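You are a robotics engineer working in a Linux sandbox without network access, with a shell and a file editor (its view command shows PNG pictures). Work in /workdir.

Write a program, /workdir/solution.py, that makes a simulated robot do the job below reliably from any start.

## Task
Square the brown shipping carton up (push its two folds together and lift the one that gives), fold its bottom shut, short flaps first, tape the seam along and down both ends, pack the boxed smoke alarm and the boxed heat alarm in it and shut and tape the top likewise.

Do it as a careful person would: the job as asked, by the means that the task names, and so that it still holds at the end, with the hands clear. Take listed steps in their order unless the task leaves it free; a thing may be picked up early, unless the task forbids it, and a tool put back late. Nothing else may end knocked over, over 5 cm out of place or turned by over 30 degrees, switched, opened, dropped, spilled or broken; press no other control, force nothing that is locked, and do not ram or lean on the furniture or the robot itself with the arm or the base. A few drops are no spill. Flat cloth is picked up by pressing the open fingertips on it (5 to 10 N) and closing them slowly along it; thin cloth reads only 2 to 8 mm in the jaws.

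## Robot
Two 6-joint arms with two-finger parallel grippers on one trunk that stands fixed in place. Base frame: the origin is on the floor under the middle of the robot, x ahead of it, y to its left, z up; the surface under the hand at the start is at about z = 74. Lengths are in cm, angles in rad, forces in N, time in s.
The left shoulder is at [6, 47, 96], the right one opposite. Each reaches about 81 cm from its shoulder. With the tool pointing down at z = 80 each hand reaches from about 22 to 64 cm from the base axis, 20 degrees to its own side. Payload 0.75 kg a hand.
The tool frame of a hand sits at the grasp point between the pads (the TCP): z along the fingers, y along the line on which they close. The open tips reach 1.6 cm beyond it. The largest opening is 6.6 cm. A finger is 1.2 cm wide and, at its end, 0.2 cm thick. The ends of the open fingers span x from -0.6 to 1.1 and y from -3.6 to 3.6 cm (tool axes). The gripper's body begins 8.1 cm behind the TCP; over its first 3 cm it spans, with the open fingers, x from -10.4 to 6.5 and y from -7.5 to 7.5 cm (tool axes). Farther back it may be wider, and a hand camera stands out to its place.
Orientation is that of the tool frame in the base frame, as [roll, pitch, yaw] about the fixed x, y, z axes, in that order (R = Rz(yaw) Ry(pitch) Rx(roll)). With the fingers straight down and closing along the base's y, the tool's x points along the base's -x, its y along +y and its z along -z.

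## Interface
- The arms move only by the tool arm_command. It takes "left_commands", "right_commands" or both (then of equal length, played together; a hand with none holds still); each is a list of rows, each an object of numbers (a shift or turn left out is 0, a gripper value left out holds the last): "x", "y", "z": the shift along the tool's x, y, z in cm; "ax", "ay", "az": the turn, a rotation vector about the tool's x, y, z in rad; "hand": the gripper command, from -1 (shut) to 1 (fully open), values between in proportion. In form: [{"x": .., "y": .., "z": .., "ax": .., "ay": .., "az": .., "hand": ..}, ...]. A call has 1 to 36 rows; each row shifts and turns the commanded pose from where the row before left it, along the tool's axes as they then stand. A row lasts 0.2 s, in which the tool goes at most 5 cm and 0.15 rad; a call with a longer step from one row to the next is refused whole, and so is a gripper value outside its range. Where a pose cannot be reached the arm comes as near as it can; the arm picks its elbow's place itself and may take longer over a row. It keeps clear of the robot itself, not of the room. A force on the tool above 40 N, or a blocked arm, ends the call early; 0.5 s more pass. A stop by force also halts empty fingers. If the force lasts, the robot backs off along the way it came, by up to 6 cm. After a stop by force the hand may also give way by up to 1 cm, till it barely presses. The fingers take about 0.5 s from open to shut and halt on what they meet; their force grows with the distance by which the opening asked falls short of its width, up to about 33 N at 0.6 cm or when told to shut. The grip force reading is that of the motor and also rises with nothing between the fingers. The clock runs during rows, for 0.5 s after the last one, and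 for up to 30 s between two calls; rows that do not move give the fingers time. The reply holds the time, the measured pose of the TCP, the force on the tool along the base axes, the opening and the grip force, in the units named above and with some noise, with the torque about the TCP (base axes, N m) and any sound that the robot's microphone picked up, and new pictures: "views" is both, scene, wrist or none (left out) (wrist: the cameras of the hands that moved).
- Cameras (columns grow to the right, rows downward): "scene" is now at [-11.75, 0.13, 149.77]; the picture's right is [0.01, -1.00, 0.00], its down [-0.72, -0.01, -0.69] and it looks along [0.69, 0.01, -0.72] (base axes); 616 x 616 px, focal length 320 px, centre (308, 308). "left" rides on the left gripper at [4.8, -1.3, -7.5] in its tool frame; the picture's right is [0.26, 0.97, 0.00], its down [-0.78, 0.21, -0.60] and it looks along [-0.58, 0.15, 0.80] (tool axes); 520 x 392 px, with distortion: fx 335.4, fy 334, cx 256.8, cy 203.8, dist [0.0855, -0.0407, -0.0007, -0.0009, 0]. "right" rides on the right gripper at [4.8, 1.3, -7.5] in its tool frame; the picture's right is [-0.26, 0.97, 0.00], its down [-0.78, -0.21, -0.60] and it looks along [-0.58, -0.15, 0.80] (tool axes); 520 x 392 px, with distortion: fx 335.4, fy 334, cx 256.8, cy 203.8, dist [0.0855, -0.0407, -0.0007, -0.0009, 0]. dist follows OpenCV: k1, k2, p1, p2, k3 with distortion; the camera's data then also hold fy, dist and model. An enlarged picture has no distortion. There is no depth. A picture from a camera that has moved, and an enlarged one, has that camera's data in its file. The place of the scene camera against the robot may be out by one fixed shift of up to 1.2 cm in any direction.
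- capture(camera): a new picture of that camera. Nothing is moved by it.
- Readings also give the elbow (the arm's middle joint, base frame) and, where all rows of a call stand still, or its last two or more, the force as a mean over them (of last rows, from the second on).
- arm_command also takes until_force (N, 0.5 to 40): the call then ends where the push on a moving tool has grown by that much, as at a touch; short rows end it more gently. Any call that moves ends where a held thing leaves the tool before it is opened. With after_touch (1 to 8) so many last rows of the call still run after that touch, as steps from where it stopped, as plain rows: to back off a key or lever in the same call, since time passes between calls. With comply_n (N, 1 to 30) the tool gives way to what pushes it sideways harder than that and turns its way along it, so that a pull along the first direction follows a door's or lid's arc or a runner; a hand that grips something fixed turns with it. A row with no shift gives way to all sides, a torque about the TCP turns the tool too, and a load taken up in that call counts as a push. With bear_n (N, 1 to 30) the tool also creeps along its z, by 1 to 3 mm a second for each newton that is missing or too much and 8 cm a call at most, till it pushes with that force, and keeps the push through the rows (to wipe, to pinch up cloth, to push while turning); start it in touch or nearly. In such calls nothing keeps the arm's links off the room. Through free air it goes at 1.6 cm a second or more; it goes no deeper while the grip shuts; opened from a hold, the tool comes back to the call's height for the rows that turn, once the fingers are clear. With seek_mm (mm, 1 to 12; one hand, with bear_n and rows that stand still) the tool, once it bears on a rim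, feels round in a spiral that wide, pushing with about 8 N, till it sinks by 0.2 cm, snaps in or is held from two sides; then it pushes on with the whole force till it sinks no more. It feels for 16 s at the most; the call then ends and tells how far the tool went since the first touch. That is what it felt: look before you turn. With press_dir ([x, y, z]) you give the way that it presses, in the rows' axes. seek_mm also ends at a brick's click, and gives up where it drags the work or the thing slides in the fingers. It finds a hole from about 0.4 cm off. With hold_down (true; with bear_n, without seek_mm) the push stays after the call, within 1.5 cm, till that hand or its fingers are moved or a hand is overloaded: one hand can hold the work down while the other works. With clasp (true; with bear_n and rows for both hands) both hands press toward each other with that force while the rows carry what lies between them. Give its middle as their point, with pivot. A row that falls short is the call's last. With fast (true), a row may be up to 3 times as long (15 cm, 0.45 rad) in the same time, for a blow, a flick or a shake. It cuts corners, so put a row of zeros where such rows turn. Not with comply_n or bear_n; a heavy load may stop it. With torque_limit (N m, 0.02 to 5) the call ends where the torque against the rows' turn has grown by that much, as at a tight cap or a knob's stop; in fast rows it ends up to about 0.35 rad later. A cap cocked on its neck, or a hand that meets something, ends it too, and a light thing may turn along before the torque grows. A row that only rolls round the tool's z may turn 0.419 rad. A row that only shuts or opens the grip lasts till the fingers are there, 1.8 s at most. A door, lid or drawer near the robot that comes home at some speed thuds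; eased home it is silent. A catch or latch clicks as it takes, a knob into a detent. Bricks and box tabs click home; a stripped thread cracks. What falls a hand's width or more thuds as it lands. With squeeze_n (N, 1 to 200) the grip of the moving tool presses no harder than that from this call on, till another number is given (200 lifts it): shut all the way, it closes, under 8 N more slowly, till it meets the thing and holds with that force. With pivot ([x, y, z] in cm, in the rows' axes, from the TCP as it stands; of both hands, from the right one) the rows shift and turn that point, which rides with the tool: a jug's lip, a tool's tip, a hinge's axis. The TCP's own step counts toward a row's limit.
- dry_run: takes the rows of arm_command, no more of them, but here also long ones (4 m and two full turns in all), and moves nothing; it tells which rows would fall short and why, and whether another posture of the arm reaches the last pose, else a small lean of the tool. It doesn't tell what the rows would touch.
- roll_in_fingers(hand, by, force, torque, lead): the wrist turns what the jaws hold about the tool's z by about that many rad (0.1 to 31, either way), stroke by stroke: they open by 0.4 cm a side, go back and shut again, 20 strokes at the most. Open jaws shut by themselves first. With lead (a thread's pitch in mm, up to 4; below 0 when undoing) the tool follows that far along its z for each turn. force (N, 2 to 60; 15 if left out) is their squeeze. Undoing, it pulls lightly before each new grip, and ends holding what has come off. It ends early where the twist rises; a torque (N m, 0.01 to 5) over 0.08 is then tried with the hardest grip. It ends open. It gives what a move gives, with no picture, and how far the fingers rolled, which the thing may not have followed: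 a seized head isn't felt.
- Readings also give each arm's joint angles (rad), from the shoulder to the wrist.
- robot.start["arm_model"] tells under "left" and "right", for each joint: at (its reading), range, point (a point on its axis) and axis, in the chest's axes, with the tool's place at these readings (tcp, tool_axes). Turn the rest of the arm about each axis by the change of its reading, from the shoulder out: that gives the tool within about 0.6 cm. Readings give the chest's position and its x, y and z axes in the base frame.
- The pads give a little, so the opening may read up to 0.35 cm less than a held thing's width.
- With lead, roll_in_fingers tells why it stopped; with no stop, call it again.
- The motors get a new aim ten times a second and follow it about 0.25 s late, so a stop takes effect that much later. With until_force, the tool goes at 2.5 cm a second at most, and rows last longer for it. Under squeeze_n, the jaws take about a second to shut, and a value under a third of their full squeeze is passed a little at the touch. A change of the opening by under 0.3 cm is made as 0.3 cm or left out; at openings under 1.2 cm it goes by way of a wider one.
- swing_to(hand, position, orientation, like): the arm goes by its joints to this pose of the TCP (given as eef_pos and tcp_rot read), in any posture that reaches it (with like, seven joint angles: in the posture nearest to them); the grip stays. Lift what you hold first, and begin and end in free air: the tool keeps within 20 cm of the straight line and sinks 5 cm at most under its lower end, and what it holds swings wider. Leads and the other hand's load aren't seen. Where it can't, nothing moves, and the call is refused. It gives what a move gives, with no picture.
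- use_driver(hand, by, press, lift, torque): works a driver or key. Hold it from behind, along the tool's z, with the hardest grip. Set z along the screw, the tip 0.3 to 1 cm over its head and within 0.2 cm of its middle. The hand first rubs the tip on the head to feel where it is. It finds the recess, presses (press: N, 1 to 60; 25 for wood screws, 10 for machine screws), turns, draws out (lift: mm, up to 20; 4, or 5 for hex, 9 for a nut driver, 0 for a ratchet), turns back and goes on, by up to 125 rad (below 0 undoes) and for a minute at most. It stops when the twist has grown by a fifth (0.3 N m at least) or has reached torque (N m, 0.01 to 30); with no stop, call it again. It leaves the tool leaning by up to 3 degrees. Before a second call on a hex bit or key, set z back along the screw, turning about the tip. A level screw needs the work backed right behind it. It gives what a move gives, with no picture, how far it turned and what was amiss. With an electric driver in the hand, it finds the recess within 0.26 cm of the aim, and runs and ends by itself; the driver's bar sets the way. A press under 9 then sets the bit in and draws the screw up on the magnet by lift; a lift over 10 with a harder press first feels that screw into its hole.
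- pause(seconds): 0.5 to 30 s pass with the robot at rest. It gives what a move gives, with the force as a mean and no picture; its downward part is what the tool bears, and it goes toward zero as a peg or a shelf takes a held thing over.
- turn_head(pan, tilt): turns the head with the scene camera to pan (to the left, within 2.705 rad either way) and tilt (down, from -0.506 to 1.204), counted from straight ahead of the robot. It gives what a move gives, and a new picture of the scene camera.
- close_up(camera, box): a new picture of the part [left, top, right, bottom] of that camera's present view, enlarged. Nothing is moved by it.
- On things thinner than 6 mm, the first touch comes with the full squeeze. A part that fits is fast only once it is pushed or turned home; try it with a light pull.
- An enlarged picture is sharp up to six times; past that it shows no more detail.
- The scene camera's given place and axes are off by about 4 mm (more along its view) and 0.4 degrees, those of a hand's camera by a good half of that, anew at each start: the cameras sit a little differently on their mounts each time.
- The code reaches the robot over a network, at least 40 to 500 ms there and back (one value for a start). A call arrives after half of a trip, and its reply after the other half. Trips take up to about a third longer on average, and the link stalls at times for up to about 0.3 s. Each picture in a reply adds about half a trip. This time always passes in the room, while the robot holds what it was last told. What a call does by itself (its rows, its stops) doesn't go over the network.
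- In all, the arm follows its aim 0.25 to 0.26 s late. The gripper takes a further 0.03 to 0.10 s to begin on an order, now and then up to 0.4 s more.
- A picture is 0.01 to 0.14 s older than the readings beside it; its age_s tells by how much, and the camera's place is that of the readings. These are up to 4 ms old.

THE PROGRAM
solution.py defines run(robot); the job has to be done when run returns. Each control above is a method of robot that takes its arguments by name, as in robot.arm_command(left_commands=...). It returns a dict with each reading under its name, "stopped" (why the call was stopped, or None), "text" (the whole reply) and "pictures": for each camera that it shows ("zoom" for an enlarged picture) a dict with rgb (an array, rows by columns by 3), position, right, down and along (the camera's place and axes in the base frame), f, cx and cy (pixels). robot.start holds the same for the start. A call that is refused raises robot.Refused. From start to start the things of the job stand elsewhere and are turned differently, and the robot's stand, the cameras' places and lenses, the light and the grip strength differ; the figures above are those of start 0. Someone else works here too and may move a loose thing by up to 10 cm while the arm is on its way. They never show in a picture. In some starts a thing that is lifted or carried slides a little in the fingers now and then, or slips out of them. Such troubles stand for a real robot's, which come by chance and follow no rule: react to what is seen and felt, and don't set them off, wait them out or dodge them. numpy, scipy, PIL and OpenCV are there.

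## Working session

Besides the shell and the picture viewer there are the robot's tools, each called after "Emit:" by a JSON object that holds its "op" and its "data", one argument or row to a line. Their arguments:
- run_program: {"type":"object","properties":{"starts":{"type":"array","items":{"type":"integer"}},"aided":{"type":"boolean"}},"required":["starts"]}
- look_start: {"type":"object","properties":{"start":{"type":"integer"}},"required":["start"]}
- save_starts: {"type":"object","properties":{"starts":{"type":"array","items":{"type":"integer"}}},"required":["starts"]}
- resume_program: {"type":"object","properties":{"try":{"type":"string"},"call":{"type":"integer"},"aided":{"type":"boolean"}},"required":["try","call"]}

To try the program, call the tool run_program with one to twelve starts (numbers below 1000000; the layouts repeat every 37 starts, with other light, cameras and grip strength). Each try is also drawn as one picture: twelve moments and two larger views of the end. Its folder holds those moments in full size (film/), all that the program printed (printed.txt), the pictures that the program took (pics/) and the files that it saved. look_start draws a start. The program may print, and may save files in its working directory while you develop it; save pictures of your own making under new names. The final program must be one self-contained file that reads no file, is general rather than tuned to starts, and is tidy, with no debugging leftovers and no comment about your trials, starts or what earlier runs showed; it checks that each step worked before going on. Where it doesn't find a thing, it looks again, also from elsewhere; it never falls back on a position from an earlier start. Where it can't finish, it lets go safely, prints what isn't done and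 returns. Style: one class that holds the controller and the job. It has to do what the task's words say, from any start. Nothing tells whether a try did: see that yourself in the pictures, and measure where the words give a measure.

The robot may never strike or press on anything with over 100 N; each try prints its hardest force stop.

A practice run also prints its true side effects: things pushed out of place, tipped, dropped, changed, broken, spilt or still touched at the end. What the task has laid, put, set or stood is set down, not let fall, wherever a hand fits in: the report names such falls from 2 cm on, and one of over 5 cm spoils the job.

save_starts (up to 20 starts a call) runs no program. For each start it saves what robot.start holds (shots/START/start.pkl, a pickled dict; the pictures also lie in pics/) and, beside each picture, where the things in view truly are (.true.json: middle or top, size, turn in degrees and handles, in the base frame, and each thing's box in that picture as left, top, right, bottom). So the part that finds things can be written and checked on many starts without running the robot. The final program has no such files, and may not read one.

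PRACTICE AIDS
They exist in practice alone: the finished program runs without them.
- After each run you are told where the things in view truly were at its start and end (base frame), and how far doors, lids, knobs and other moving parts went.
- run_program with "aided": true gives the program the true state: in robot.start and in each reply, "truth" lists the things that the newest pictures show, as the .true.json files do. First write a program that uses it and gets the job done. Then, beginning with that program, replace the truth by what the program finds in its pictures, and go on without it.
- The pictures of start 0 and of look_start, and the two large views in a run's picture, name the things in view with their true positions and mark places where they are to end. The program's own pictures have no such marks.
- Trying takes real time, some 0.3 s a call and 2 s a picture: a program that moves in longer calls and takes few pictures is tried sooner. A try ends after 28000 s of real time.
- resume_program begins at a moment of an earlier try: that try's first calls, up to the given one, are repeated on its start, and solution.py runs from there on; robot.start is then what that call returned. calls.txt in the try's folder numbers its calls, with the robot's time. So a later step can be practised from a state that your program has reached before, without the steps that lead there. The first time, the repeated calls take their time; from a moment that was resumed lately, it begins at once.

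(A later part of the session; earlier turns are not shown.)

View /workdir/runs/102_start11/film.png

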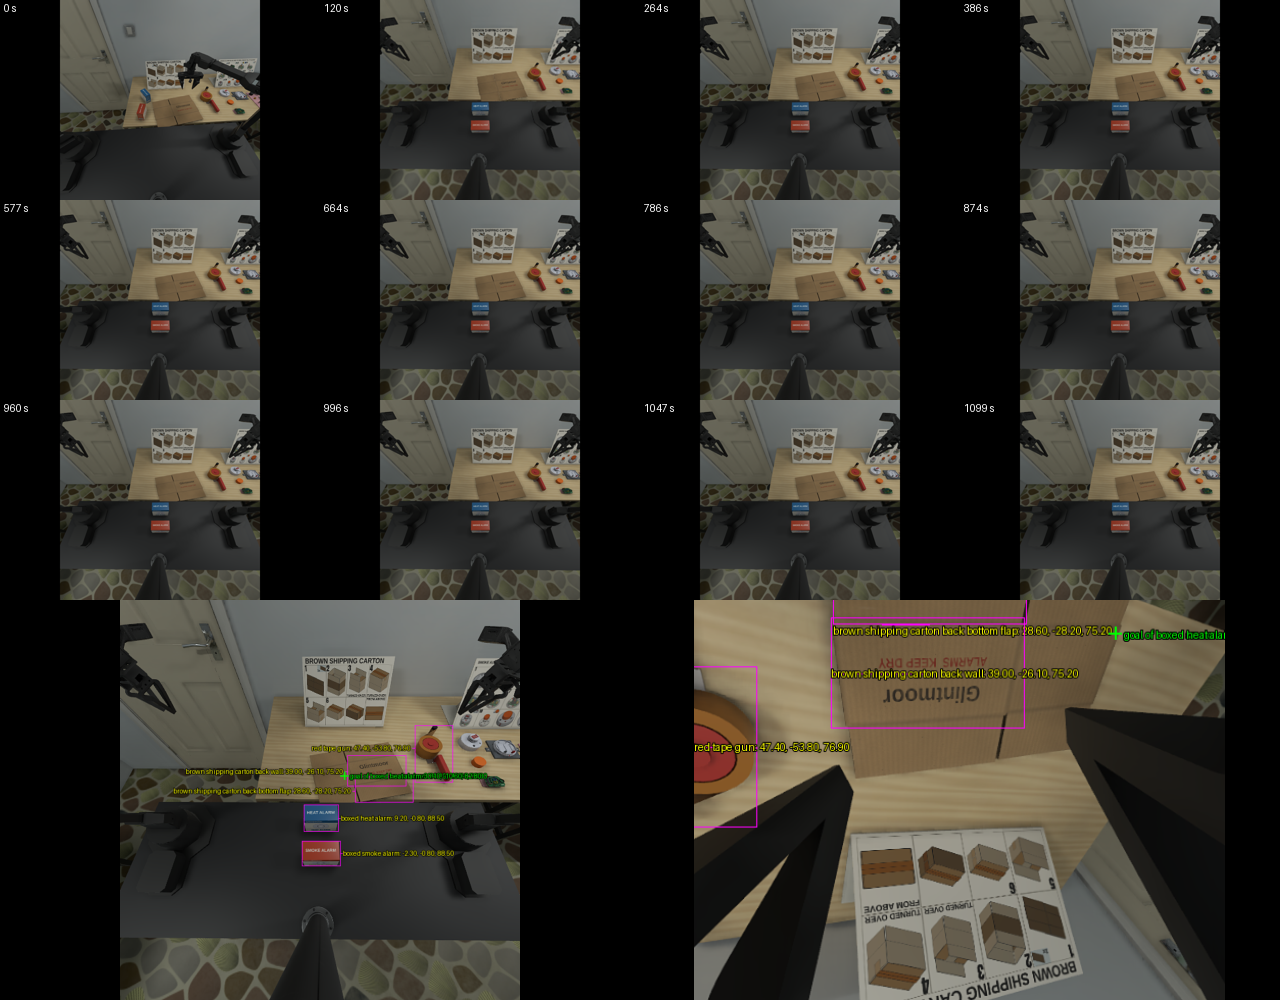

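```bash
cd /workdir && wc -l src/*.py && ls runs | tail -20
```

```text
  212 src/a_head.py
   30 src/b_things.py
  176 src/b_vision.py
  228 src/c_motion.py
  126 src/d_see.py
  628 src/e_job.py
  122 src/z_dev.py
 1522 total
100_start12
100_start15
100_start20
100_start3
101_start1
101_start12
101_start15
101_start2
101_start4
101_start6
101_start7
101_start9
102_start1
102_start10
102_start11
102_start13
102_start14
102_start16
102_start6
102_start9
```

```bash
cd /workdir && cat src/c_motion.py
```

```text
class CartonPacker:
    """The controller of both arms, and the job."""

    def __init__(self, robot):
        self.robot = robot
        self.reply = robot.start
        self.aim, self.commanded, self.loaded, self.heading, self.trim = {}, {}, {}, {}, {}
        self.jaw = {hand: None for hand in SIDE}
        self.correction = np.zeros(6)  # of the scene camera: a shift and a turn
        self.offset = {hand: np.zeros(6) for hand in SIDE}  # of the joints, from what they read
        self.table_tint = np.zeros(3)
        self.overview = None
        self.gripping, self.put_back = None, None  # the hand that has a box or the gun, and how to be rid of it
        self.carton = None
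        self.gun_home, self.gun_grasp = None, GUN_GRASP
        self.rises = cycle((0.78, 0.68, 0.86, 0.6))  # heights at which to try the right fold
        self.heard = []
        for hand in SIDE:
            self.restart_from(hand, self.reading(hand))

    # ------------------------------------------------------------------------ motion

    def reading(self, hand):
        rot = Rotation.from_euler("xyz", self.reply[hand + "_tcp_rot"]).as_matrix()
        return Aim(np.array(self.reply[hand + "_eef_pos"], float), rot)

    def measured(self, hand):
        return offset_pose(hand, self.reading(hand), self.offset[hand])

    def tool_point(self, hand, tip):
        pose = self.measured(hand)
        return pose.pos + pose.rot @ tip

    def miss(self, hand):
        """How far the hand reads off its aim."""
        return self.measured(hand).pos - self.aim[hand].pos

    def opening(self, hand):
        return self.reply[hand + "_gripper_width"]

    def restart_from(self, hand, pose):
        self.commanded[hand], self.aim[hand] = pose, offset_pose(hand, pose, self.offset[hand])
        self.loaded[hand] = inverse(hand, pose.pos, pose.rot) + self.offset[hand]
        self.heading[hand], self.trim[hand] = np.zeros(6), np.zeros(6)

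    def command_for(self, hand, aim):
        """The pose to command so that the soft, sticky joints come to rest at the aim."""
        q = inverse(hand, aim.pos, aim.rot)
        pos, rot, jacobian = forward(hand, q)
        if np.linalg.norm(pos - aim.pos) > 1.5:
            raise Trouble(f"the {hand} hand cannot reach {aim.pos.round()}")
        lever = jacobian.T @ np.r_[UP, np.cross(-0.1 * rot[:, 2], UP)]
        loaded = q + (jacobian.T @ aim.wrench + SAG * lever) / STIFFNESS
        self.heading[hand] = np.clip(self.heading[hand] + (loaded - self.loaded[hand]) / 0.002, -1, 1)
        self.loaded[hand] = loaded
        friction = FRICTION + SHOULDER_FRICTION * abs(lever[1]) * np.eye(6)[1]
        q = loaded + friction * self.heading[hand] + self.trim[hand] - self.offset[hand]
        low = JOINT_LOW + vec(0, 0, 0.22, 0, -0.1, 0)
        return Aim(*forward(hand, np.clip(q, low + 0.01, JOINT_HIGH - 0.01))[:2], aim.jaw)

    def play(self, steps):
        """Runs one row per aim; `steps` has a list of equal length for each moving hand."""
        hands = list(steps)
        poses, sources = [[self.commanded[hand] for hand in hands]], []
        for index, aims in enumerate(zip(*steps.values())):
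            before, after = poses[-1], [self.command_for(hand, aim) for hand, aim in zip(hands, aims)]
            parts = max(a.steps_to(b, 4.9, 0.145) for a, b in zip(before, after))
            poses += [[a.toward(b, (i + 1) / parts) for a, b in zip(before, after)] for i in range(parts)]
            sources += [index] * parts
        for first in range(0, len(sources), 36):
            chunk = poses[first:first + 37]
            self.reply = self.robot.arm_command(**{
                hand + "_commands": [self.row(hand, a[i], b[i]) for a, b in zip(chunk, chunk[1:])]
                for i, hand in enumerate(hands)})
            self.heard += re.findall("rip|snap", "".join(re.findall("heard:.*", self.reply["text"])))
            if self.reply["stopped"] or "out of reach" in self.reply["text"]:
                row = re.search(r"row (\d+)", self.reply["stopped"] or "")
                done = sources[min(first + int(row.group(1)), len(sources) - 1)] if row else 0
                rest = {hand: aims[done:] for hand, aims in steps.items()}
                return self.after_stop(rest)
            self.commanded.update(zip(hands, chunk[-1]))
        self.aim.update({hand: aims[-1] for hand, aims in steps.items()})

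    def after_stop(self, rest):
        """Goes on if the jaws merely lost touch with something that they were pushing."""
        reason, aims = self.reply["stopped"], dict(self.aim)
        for hand in SIDE if reason else rest:
            self.restart_from(hand, self.reading(hand))
            self.jaw[hand] = None
        if not reason or "left the tool" not in reason:
            raise Trouble(reason or "a pose was out of reach")
        if self.gripping and f"({self.gripping} hand)" in reason:
            self.gripping = None
            raise Trouble("a thing slipped out of the fingers")
        count = len(next(iter(rest.values())))
        self.play({hand: rest.get(hand, [aims[hand]] * count) for hand in SIDE})

    def row(self, hand, before, after):
        values = np.r_[(after.pos - before.pos) @ before.rot, rotvec(before.rot.T @ after.rot)]
        row = dict(zip(("x", "y", "z", "ax", "ay", "az"), values.tolist()))
        if after.jaw is not None and after.jaw != self.jaw[hand]:
            self.jaw[hand] = after.jaw
            row["hand"] = 2 * after.jaw / OPEN - 1
        return row

    def move(self, speed=3.0, **ways):
        """Takes hands in straight lines, side by side, through an aim or a list of aims each."""
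        ways = {hand: [self.aim[hand]] + (way if isinstance(way, list) else [way]) for hand, way in ways.items()}
        steps = {hand: [] for hand in ways}
        for leg in range(1, min(map(len, ways.values()))):
            count = max(way[leg - 1].steps_to(way[leg], speed, 0.04 + 0.03 * speed) for way in ways.values())
            for hand, way in ways.items():
                steps[hand] += [way[leg - 1].toward(way[leg], (i + 1) / count) for i in range(count)]
        self.play(steps)

    def move_both(self, pairs, speed=3.0):
        self.move(speed, **{hand: [pair[hand] for pair in pairs] for hand in pairs[0]})

    def travel(self, **goals):
        """Takes hands by their joints to far poses, never lower than the line from start to goal."""
        ends = {hand: [inverse(hand, aim.pos, aim.rot) for aim in (self.aim[hand], goal)]
                for hand, goal in goals.items()}
        count = 2 + int(max((np.abs(b - a) * vec(15, 13, 11, 8, 8, 7.5)).max() for a, b in ends.values()))
        outline, shares, steps = hand_outline(OPEN), np.linspace(0, 1, count + 1), {}
        for hand, (start, end) in ends.items():
            poses = [forward(hand, start + share * (end - start))[:2] for share in shares]
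            lows = np.array([pos[2] + (outline @ rot[2]).min() for pos, rot in poses])
            lifts = np.maximum(lows[0] + shares * (lows[-1] - lows[0]) - lows, 0)
            steps[hand] = [self.aim[hand].toward(goals[hand], share)._replace(pos=pos + lift * UP, rot=rot)
                           for share, (pos, rot), lift in zip(shares, poses, lifts)][1:]
        self.play(steps)

    def settle(self, *hands, tolerance=0.15, tries=3):
        """Trims the commands until hands in free air read what they are aimed at."""
        for _ in range(tries):
            off = [hand for hand in hands if np.linalg.norm(self.miss(hand)) > tolerance]
            if not off:
                return
            for hand in off:
                aim, pose = self.aim[hand], self.measured(hand)
                error = inverse(hand, aim.pos, aim.rot) - inverse(hand, pose.pos, pose.rot)
                self.trim[hand] = np.clip(self.trim[hand] + 0.8 * error, -0.04, 0.04)
                self.heading[hand] = np.where(np.abs(error) > 0.0015, np.sign(error), self.heading[hand])
            self.play({hand: [self.aim[hand]] for hand in off})

    def felt(self, hand):
        """The force on the hand beyond the one it is aimed to exert, judged by how its joints are bent."""
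        aim, pose = self.aim[hand], self.measured(hand)
        q = inverse(hand, pose.pos, pose.rot)
        bent = q - inverse(hand, aim.pos, aim.rot)
        return np.linalg.lstsq(forward(hand, q)[2][:3].T / STIFFNESS[:, None], bent, rcond=None)[0]

    def touch_down(self, *hands):
        """Lowers hands until they rest on something, and aims them at where they rest."""
        for _ in range(16):
            free = [hand for hand in hands if self.felt(hand)[2] < 5 and self.miss(hand)[2] < 0.45]
            if not free:
                self.aim.update({hand: self.aim[hand].shifted(self.miss(hand)[2] * UP) for hand in hands})
                return
            self.move(0.11, **{hand: self.aim[hand].shifted(-0.2 * UP) for hand in free})
        raise Trouble("a hand found nothing to rest on")

    def grip(self, hand, width, put_back):
        self.play({hand: [self.aim[hand]._replace(jaw=0)] * 3})
        if abs(self.opening(hand) - width) > 0.6:
            raise Trouble(f"the {hand} hand missed what it was to take")
        self.gripping, self.put_back = hand, put_back

    def release(self, hand, jaw=OPEN):
        self.gripping = None
        self.play({hand: [self.aim[hand]._replace(jaw=jaw)] * 3})

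    def lift(self, height, *hands):
        """Takes the push off and then raises hands straight up from where they are."""
        relaxed = {hand: self.aim[hand].slack()._replace(pos=self.measured(hand).pos) for hand in hands}
        self.move(2.0, **{hand: [aim, aim.shifted(height * UP)] for hand, aim in relaxed.items()})

    def swing(self, hand, pose):
        """Takes a hand in free air to a pose by the robot's own means, after which its command is known exactly."""
        joints = np.insert(inverse(hand, pose.pos, pose.rot) * JOINT_SIGN[hand], 2, 0)
        self.reply = self.robot.swing_to(hand=hand, position=pose.pos.tolist(), like=joints.tolist(),
                                         orientation=Rotation.from_matrix(pose.rot).as_euler("xyz").tolist())
        self.restart_from(hand, pose)

    def go_home(self, *hands):
        for hand in hands:
            self.trim[hand] = np.zeros(6)
        self.travel(**{hand: HOME[hand] for hand in hands})

    def retreat(self, hand):
        """Lets go of whatever a hand touches and takes it out of the way."""
        pose = self.measured(hand)._replace(jaw=min(self.opening(hand) + 2.5, OPEN))
        back = -3 * pose.rot[:, 2]
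        for shift in (0.3 * UP, back, back + max(106 - pose.pos[2], 0) * UP):
            with suppress(Trouble):
                self.move(2.0, **{hand: [pose.shifted(shift)] * 2})
        try:
            self.go_home(hand)
        except Trouble:
            self.swing(hand, HOME[hand])

    def clear_hands(self):
        """Puts back what is held and takes both hands out of the way."""
        holder = self.gripping
        if holder and self.opening(holder) > 1:
            pose = self.measured(holder)
            for height in (5, max(116 - pose.pos[2], 5)):
                with suppress(Trouble):
                    self.move(2.0, **{holder: pose.shifted(height * UP)})
            self.retreat(OTHER[holder])
            with suppress(Trouble):
                self.put_back()
        self.gripping = None
        for hand in SIDE:
            if np.linalg.norm(self.measured(hand).pos - HOME[hand].pos) > 3:
                self.retreat(hand)

    def persist(self, action, *args, tries=4):
        """Does something that begins by looking, and begins it again if it goes wrong."""
        for _ in range(tries - 1):
            try:
                return action(*args)
            except Trouble as trouble:
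                self.note("retry", action.__name__, trouble, loud=True)
                self.clear_hands()
        return action(*args)
```

```bash
cd /workdir && sed -n 1,330p src/e_job.py
```

```text
    # ------------------------------------------------------------------------ the boxes

    @staticmethod
    def on_box(place, grasp, height=0.0, jaw=0.0, weight=BOX_WEIGHT):
        """The aim for a grasp, which is given in the box's frame, with the box that high over the place."""
        return Aim(place.at(*grasp.pos) + height * UP, place.rot @ grasp.rot, jaw, np.r_[weight * UP, 0, 0, 0])

    def plan_parking(self, box, others, slot):
        """The hand, the grasp and the place in the slot with which a box is moved most easily."""
        outline, best = hand_outline(OPEN), None
        for hand, yaw, lean, tilt in product(SIDE, (0, 180), range(-50, 51, 10), (0, -8, 8)):
            grasp = Aim(vec(0, 0, BOX[2] - 1.8), rz(yaw) @ rx(tilt) @ ry(lean) @ DOWN)
            aim = self.on_box(box, grasp)
            taking = joint_margin(hand, [aim, aim.shifted(12 * UP)])
            if taking < 0.1:
                continue
            points = aim.pos + outline @ aim.rot.T
            room = min([clearance(points, other, BOX) for other in others] + [points[:, 2].min() - TABLE])
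            beyond = points[points[:, 2] < TABLE + 28, 0].max() - max(box.origin[0] + 4, 54)
            for place in (Place(slot, 90), Place(slot, -90)):
                margin = min(taking, joint_margin(hand, [self.on_box(place, grasp, h) for h in (0, 7)]))
                cost = (abs(lean) + 4 * abs(tilt) + 4 * max(beyond, 0) + 40 * max(1.5 - room, 0)
                        + 100 * max(0.4 - margin, 0))
                if margin > 0.1 and (best is None or cost < best[0]):
                    best = cost, hand, grasp, place
        if best is None:
            raise Trouble("a box is out of reach")
        return best[1:]

    def take_box(self, name, box, hand, grasp):
        aim = self.on_box(box, grasp, 0, OPEN, 0)
        self.travel(**{hand: aim.shifted(9 * UP)})
        self.move(**{hand: aim.shifted(6 * UP)})
        self.settle(hand)
        self.confirm(name, box_shape(BOXES[name]), box)
        self.move(1.0, **{hand: aim})
        self.grip(hand, BOX[1] - 0.2, lambda: self.carry_box(hand, grasp, box, 14))

    def carry_box(self, hand, grasp, place, height):
        self.travel(**{hand: self.on_box(place, grasp, height)})
        self.set_down(hand, grasp, place)

    def set_down(self, hand, grasp, place):
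        self.move(1.0, **{hand: self.on_box(place, grasp, 1.0)})
        self.settle(hand)
        self.move(0.5, **{hand: self.on_box(place, grasp, -0.3, weight=0)})
        self.release(hand)
        self.move(2.0, **{hand: self.on_box(place, grasp, 7, OPEN, 0)})

    def park_boxes(self):
        """Stands both boxes on the deck, out of the way of the work on the carton."""
        slots = [vec(-2, 0, DECK), vec(9, 0, DECK)]
        for _ in range(4):
            boxes = {name: self.find_box(name) for name in BOXES}
            waiting = sorted((box.origin[0], name) for name, box in boxes.items() if box.origin[2] < DECK - 1)
            if not waiting:
                return
            name = waiting[0][1]
            box = boxes.pop(name)
            slot = max(slots, key=lambda slot: min(np.linalg.norm(slot - other.origin) for other in boxes.values()))
            hand, grasp, place = self.plan_parking(box, boxes.values(), slot)
            self.take_box(name, box, hand, grasp)
            self.move(2.0, **{hand: self.on_box(box, grasp, 12)})
            self.carry_box(hand, grasp, place, 3)
            self.go_home(hand)
        raise Trouble("the boxes could not be set aside")

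    def pack_box(self, name, along, grasp):
        """Stands a box in the carton, that far along the seam from its middle."""
        self.find_carton("top", is_open=True)
        box = self.find_box(name)
        box = Place(box.origin, wrap(box.yaw - 90, 180) + 90)
        entry, place = (Place(np.r_[self.carton.at(0, y, 0)[:2], TABLE + 2 * BOARD], self.carton.yaw + 90)
                        for y in (min(0.7 * along, 0), along))
        self.take_box(name, box, "right", grasp)
        self.move(2.0, right=self.on_box(box, grasp, 14))
        self.travel(right=self.on_box(entry, grasp, 22.7))
        self.move(1.5, right=[self.on_box(entry, grasp, 14), self.on_box(place, grasp, 12)])
        self.settle("right")
        self.note("over", self.tool_point("right", np.zeros(3)))
        self.set_down("right", grasp, place)
        self.move(right=self.on_box(entry, grasp, 18, OPEN, 0))
        self.go_home("right")

    def pack(self):
        self.persist(self.spread_long_flaps, "top")
        first, second = sorted(BOXES, key=lambda name: -self.find_box(name).origin[0])
        self.persist(self.pack_box, first, 5.7, Aim(vec(0, 0, BOX[2] - 1.5), rz(-90) @ leaning("right", 20)))
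        self.persist(self.pack_box, second, -5.7, Aim(vec(1.7, 0, BOX[2] - 1.5), rz(-90) @ leaning("right", 0)))

    # ------------------------------------------------------------------------ squaring up

    def drag_flat(self, flat, angle, goal):
        """Slides the flat carton under the fingertips: of both hands, which turns it too, if both reach it."""
        def pressing(hand, place, height=0.0, press=0.0):
            drag = 0.4 * unit(goal.at(*spots[hand]) - flat.at(*spots[hand]) + 0.01)
            return Aim.touching(place.at(*spots[hand]) + height * UP, place.rot @ leaning(hand, 30), LOWER_CORNER,
                                OPEN, press * (drag - UP))

        spots = {"left": (-2, 10, 1.3), "right": (-2, -12, 1.3)}
        reaching = [hand for hand in SIDE if joint_margin(hand, [pressing(hand, flat, h) for h in (0, 14)]) > 0.1]
        if len(reaching) < 2:
            spots = {hand: (-2, -1, 1.3) for hand in reaching}
        self.travel(**{hand: pressing(hand, flat, 14) for hand in spots})
        self.move(**{hand: pressing(hand, flat, 2.5 + WIDTH * sin(angle)) for hand in spots})
        self.confirm("carton", partial(tube_shape, angle=angle), flat)
        self.move(0.5, **{hand: pressing(hand, flat, 0.5) for hand in spots})
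        self.touch_down(*spots)
        level = {hand: self.aim[hand].pos[2] - pressing(hand, flat).pos[2] for hand in spots}
        self.move_both([{hand: pressing(hand, flat.toward(goal, share), level[hand], 9) for hand in spots}
                        for share in np.linspace(0, 1, 5)], 1.2)
        self.lift(16, *spots)
        self.go_home(*spots)

    def lay_out(self):
        """Brings the carton, unless it is well open, to where both hands get at its folds."""
        goal = Place(vec(38, max(-12, self.find_gun().origin[1] + 37.5), TABLE), 0)
        for _ in range(7):
            tube, angle = self.find_tube()
            if angle > 35 or tube.distance(goal) < 2 + angle / 4 and abs(tube.yaw) < 5 + angle / 4:
                return tube, angle
            self.drag_flat(tube, angle, goal)
        raise Trouble("the flat carton could not be laid out")

    @staticmethod
    def at_fold(hand, fold, across, height, force=(0, 0, 0), lean=27):
        """Shut fingertips that far from the left fold and over the table."""
        return Aim.touching(fold.at(0, -across, height), fold.rot @ leaning(hand, lean), UPPER_CORNER, 0,
                            fold.rot @ vec(*force))

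    def flank(self, tube, angle):
        """Stands the fingertips on the table beside both folds; gives the place of the left ones."""
        def both(height):
            return {"left": self.at_fold("left", fold, -0.8, height), "right": self.at_fold("right", fold, FLAT + 2, height)}

        fold = Place(tube.at(0, FLAT / 2, 0), tube.yaw)
        self.travel(**both(16))
        self.move(2.0, **both(1.3))
        self.settle(*SIDE)
        self.confirm("carton", partial(tube_shape, angle=angle), tube)
        self.touch_down(*SIDE)
        return Place(fold.at(0, fold.local(self.tool_point("left", UPPER_CORNER))[1], 0), fold.yaw)

    def break_open(self, fold, rise):
        """Pushes the folds together and lifts the right one; the tip meets it `rise` over the table."""
        def both(press, right):
            return {"left": self.at_fold("left", fold, 0, stop, press), "right": self.at_fold("right", fold, *right)}

        def tip(hand):
            return fold.local(self.tool_point(hand, UPPER_CORNER))[2]

        def swung(angle, radius, push=0):
            return both((0, -push / 2, -5), (LENGTH + radius * cos(angle), level + BOARD + radius * sin(angle),
                                             (0, push, 0), min(45, 20 + 0.7 * angle)))

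        stop, level = tip("left"), tip("right") - 1.2 * sin(27)
        height = level + rise
        for _ in range(4):
            self.move(0.6, right=[self.at_fold("right", fold, FLAT + gap, height) for gap in (3.2, 1.4)])
            error = tip("right") - level - rise
            self.note("q approach", error)
            if abs(error) < 0.08:
                break
            height -= 0.8 * error
        self.move(0.6, right=self.at_fold("right", fold, FLAT, height, (0, 2, 0)))
        self.move(**both((0, -10, -6), (FLAT - 0.5, height, (0, 18, 0))))
        self.note("q pushed", stop, level, tip("left"), tip("right"))
        self.move(0.4, right=self.at_fold("right", fold, FLAT - 0.6, level + 3.2, (0, 18, 0)))
        self.move_both([swung(20, 17, 8), swung(35, 16.5), swung(50, 16.3), swung(60, 16.3)], 1.0)
        self.note("swung", fold.local(self.tool_point("right", UPPER_CORNER)))
        self.move(1.5, right=[self.at_fold("right", fold, LENGTH + r * cos(a), r * sin(a), lean=45)
                              for a, r in ((48, 17.5), (35, 17.5), (22, 17.8), (14, 19), (18, 22))])

    @staticmethod
    def astride(fold, angle, jaw=2.6, back=0.0, push=0.0, press=0.0):
        """The right jaws astride the corner that was the right fold, with the walls at that angle."""
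        lean = min(45, 90 - angle / 2)
        outward = vec(sin(angle), -cos(angle))
        along, closing = vec(-sin(lean), -cos(lean)), vec(-cos(lean), sin(lean))
        corner = vec(LENGTH, BOARD) + WIDTH * vec(cos(angle), sin(angle))
        face = corner + BOARD * outward
        if lean < 90 - angle:
            normal, offset = closing, closing @ face + jaw / 2
        else:
            normal, offset = outward, outward @ (face + closing * jaw / 2)
        tips = np.linalg.solve([vec(0, 1), normal], [corner[1] + BOARD - closing[1] * jaw / 2, offset])
        across, height = tips - back * along
        return Aim.touching(fold.at(0, -across, height), fold.rot @ rx(lean) @ DOWN, TIP, jaw,
                            fold.rot @ vec(0, push, -press))

    def bend_square(self, fold, angle):
        """Swings the walls well past upright, so that they spring back to it.

        Up to upright the left hand keeps the carton from sliding, then the right one by pressing on it.
        """
        def swung(angles):
            return [self.astride(fold, a, push=np.interp(a, [angle, angle + 15, 50, 90], [0, 7, 7, 4])) for a in angles]

        self.travel(right=self.astride(fold, angle, back=9))
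        self.move(1.0, right=self.astride(fold, angle))
        self.move(1.5, right=swung(np.linspace(angle, 60, 8)[1:]))
        self.note("bend 60", self.miss("right"), fold.local(self.tool_point("left", UPPER_CORNER)))
        self.move(left=self.at_fold("left", fold, 0, 0.9, (0, 0, -5), 49))
        self.move(1.0, right=swung(range(65, 86, 5)))
        self.note("bend 85", self.miss("right"), fold.local(self.tool_point("left", UPPER_CORNER)))
        fold = Place(fold.at(0, fold.local(self.tool_point("left", UPPER_CORNER))[1], 0), fold.yaw)
        self.move(0.7, right=[self.astride(fold, 90, push=4)] + [self.astride(fold, 92, jaw, push=4) for jaw in (3.4, 4.2, 5)])
        self.note("bend open", self.miss("right"), fold.local(self.tool_point("left", UPPER_CORNER)))
        self.move(right=self.astride(fold, 92, 5, push=4, press=14))
        self.note("bend pressed", self.miss("right"), fold.local(self.tool_point("left", UPPER_CORNER)))
        self.move(left=[self.at_fold("left", fold, *point, lean=49) for point in ((-0.3, 1), (-4, 3), (-9, 25))])
        self.go_home("left")
        self.note("bend alone", self.miss("right"))
        self.move(1.5, right=[self.astride(fold, a, 5, press=np.interp(a, [95, 120], [14, 4])) for a in range(97, 138, 5)])
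        self.note("bent", self.miss("right"))
        self.reply = self.robot.pause(seconds=3)
        self.move(1.5, right=[self.astride(fold, a, 5, press=2) for a in range(132, 86, -5)])
        self.lift(8, "right")
        self.go_home("right")

    def square_up(self):
        tube, angle = self.lay_out()
        if angle < 75:
            fold = self.flank(tube, angle)
            if angle < 6:
                self.break_open(fold, next(self.rises))
            self.lift(12, "right")
            tube, angle = self.find_tube((tube, angle + 8))
            if angle < 6:
                raise Trouble("the carton did not open")
            self.bend_square(Place(tube.at(0, FLAT / 2, 0), tube.yaw), angle)
            tube, angle = self.find_tube((tube, 88))
        if abs(angle - 90) > 15:
            raise Trouble("the carton did not stay square")
        self.carton = Place(tube.at(0, WIDTH / 2 * (1 - cos(angle)), FLANK), tube.yaw)

    # ------------------------------------------------------------------------ turning the carton

    def tumble(self, start, goal, pitches, jaw):
        """Clasps the end walls at `start`, pitches the carton about the seam's line and sets it at `goal`."""
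        def clasp(place, pitch, gap=0.0, push=0.0):
            return {hand: Aim.touching(place.at(0, side * (END + gap), 0), place.rot @ ry(pitch) @ leaning(hand, 75, 180),
                                       UPPER_CORNER, jaw, place.rot @ vec(0, -side * push, 0.04 * push))
                    for hand, side in SIDE.items()}

        first, last = pitches
        aloft = Place(np.r_[goal.origin[:2], TABLE + 19.5], goal.yaw)
        self.travel(**clasp(start.raised(16), first, 5))
        self.move(2.0, **clasp(start, first, 3))
        self.settle(*SIDE)
        self.move_both([clasp(start, first), clasp(start, first, 0, 12), clasp(start.raised(3), first, 0, 12)], 1.0)
        self.move_both([clasp(aloft, pitch, 0, 12) for pitch in np.linspace(first, last, 1 + abs(last - first) // 5)], 1.5)
        self.note("aloft")
        self.move_both([clasp(goal.raised(1), last, 0, 12), clasp(goal.raised(-0.3), last, 0, 12)], 1.0)
        self.move_both([clasp(goal, last), clasp(goal, last, 3)], 1.0)
        self.move(**clasp(goal.raised(16), last, 6))
        self.go_home(*SIDE)

    def stand_up(self):
        """Stands the lying tube on end, its bottom flaps up."""
        self.tumble(self.carton, Place(vec(37.5, -5, TABLE + TUBE / 2), 0), (-90, 0), OPEN)
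        self.carton = Place(vec(37.5, -5, HINGES["bottom"]), 0)

    def turn_over(self):
        self.find_carton("bottom")
        self.tumble(self.carton.raised(-8.7), Place(vec(37.5, -5, TABLE + 9.3), 0), (90, -90), 4.4)
        self.carton = Place(vec(37.5, -5, HINGES["top"]), 0)

    @staticmethod
    def at_corners(place, gap=0.0, push=0.0):
        """Each hand's open fingertips either side of one of two opposite corners."""
        twist, aims = 24, {}
        for hand, side in SIDE.items():
            middle = side * vec(FLANK + gap - OPEN / 2 * cos(twist), END + gap - OPEN / 2 * sin(twist), 0)
            aims[hand] = Aim.touching(place.at(*middle) - 2.2 * UP, place.rot @ rz(-twist) @ leaning(hand, 26),
                                      UPPER_CORNER, OPEN, -push * place.rot @ unit(middle * vec(0.5, 1, 0)))
        return aims

    def slide(self, goal, end):
        """Slides and turns the carton on the table."""
        for leeway in (1, 1, 1.3, 1.6, 2, 2):
            shape, start = self.find_carton(end), self.carton
            if start.distance(goal) < 1.5 * leeway and abs(start.yaw - goal.yaw) < 4.5 * leeway:
                return
            self.travel(**self.at_corners(start.raised(4), 2))
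            self.move(2.0, **self.at_corners(start, 1.5))
            self.confirm("carton", shape, start)
            shares = np.linspace(0, 1, 2 + int(abs(goal.yaw - start.yaw) / 5))
            self.move(1.0, **self.at_corners(start))
            self.move_both([self.at_corners(start.toward(goal, share), 0, 3) for share in shares], 1.2)
            self.note("slide moved", *[goal.local(self.tool_point(hand, UPPER_CORNER)) for hand in SIDE])
            self.move_both([self.at_corners(goal), self.at_corners(goal, 1.5)], 1.0)
            self.carton = goal
            self.move(**self.at_corners(self.carton.raised(4), 2))
            self.go_home(*SIDE)
        raise Trouble("the carton could not be turned on the table")

    # ------------------------------------------------------------------------ folding

    @staticmethod
    def on_flap(hinge, angle, radius, off=0.0):
        """Distance from the carton's middle and height of a point on a flap's outer face."""
        off += BOARD / 2
        return hinge - radius * sin(angle) + off * cos(angle), radius * cos(angle) + off * sin(angle)

    def fold_short_flaps(self, limit):
        """Creases both and leaves the open right jaws on them, a finger on each; gives their way out."""
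        carton, lane, hinge = self.carton, 4.5, LENGTH / 2 + BOARD / 2

        def right(angle, radius, tip, lean, push=0.0, off=0.0):
            along, height = self.on_flap(hinge, angle, radius, off)
            return Aim.touching(carton.at(lane, -along, height), carton.rot @ rx(lean) @ DOWN, tip, OPEN,
                                carton.rot @ vec(0, push * cos(angle), -push * sin(angle)))

        def by_tip(angle, push=0.0, off=0.0):
            return right(angle, 6.5, vec(0, -3.4, 1.6), np.interp(angle, [0, 100], [42, 20]), push, off + 0.1)

        def by_rim(angle, push=0.0):
            return right(angle, FLAP, vec(0, -4.55, -1.0), np.interp(angle, [50, 95], [40, 22]), push)

        def pair(angle, off=0.0):
            push = 0 if off else np.interp(angle, [0, 15], [0, 3])
            left = self.on_flap(hinge, angle, np.interp(angle, [0, 90], [6.3, 4.8]), off + 0.7 * cos(angle) ** 2)
            return {"left": Aim.touching(carton.at(lane, *left), carton.rot @ leaning("left", 45), vec(0.4, 0, 1.6), 0,
                                         carton.rot @ vec(0, -push * cos(angle), -push * sin(angle))),
                    "right": by_tip(angle, push, off)}

        self.travel(**{hand: aim.shifted(8 * UP) for hand, aim in pair(0, 4).items()})
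        self.move(**pair(0, 4))
```

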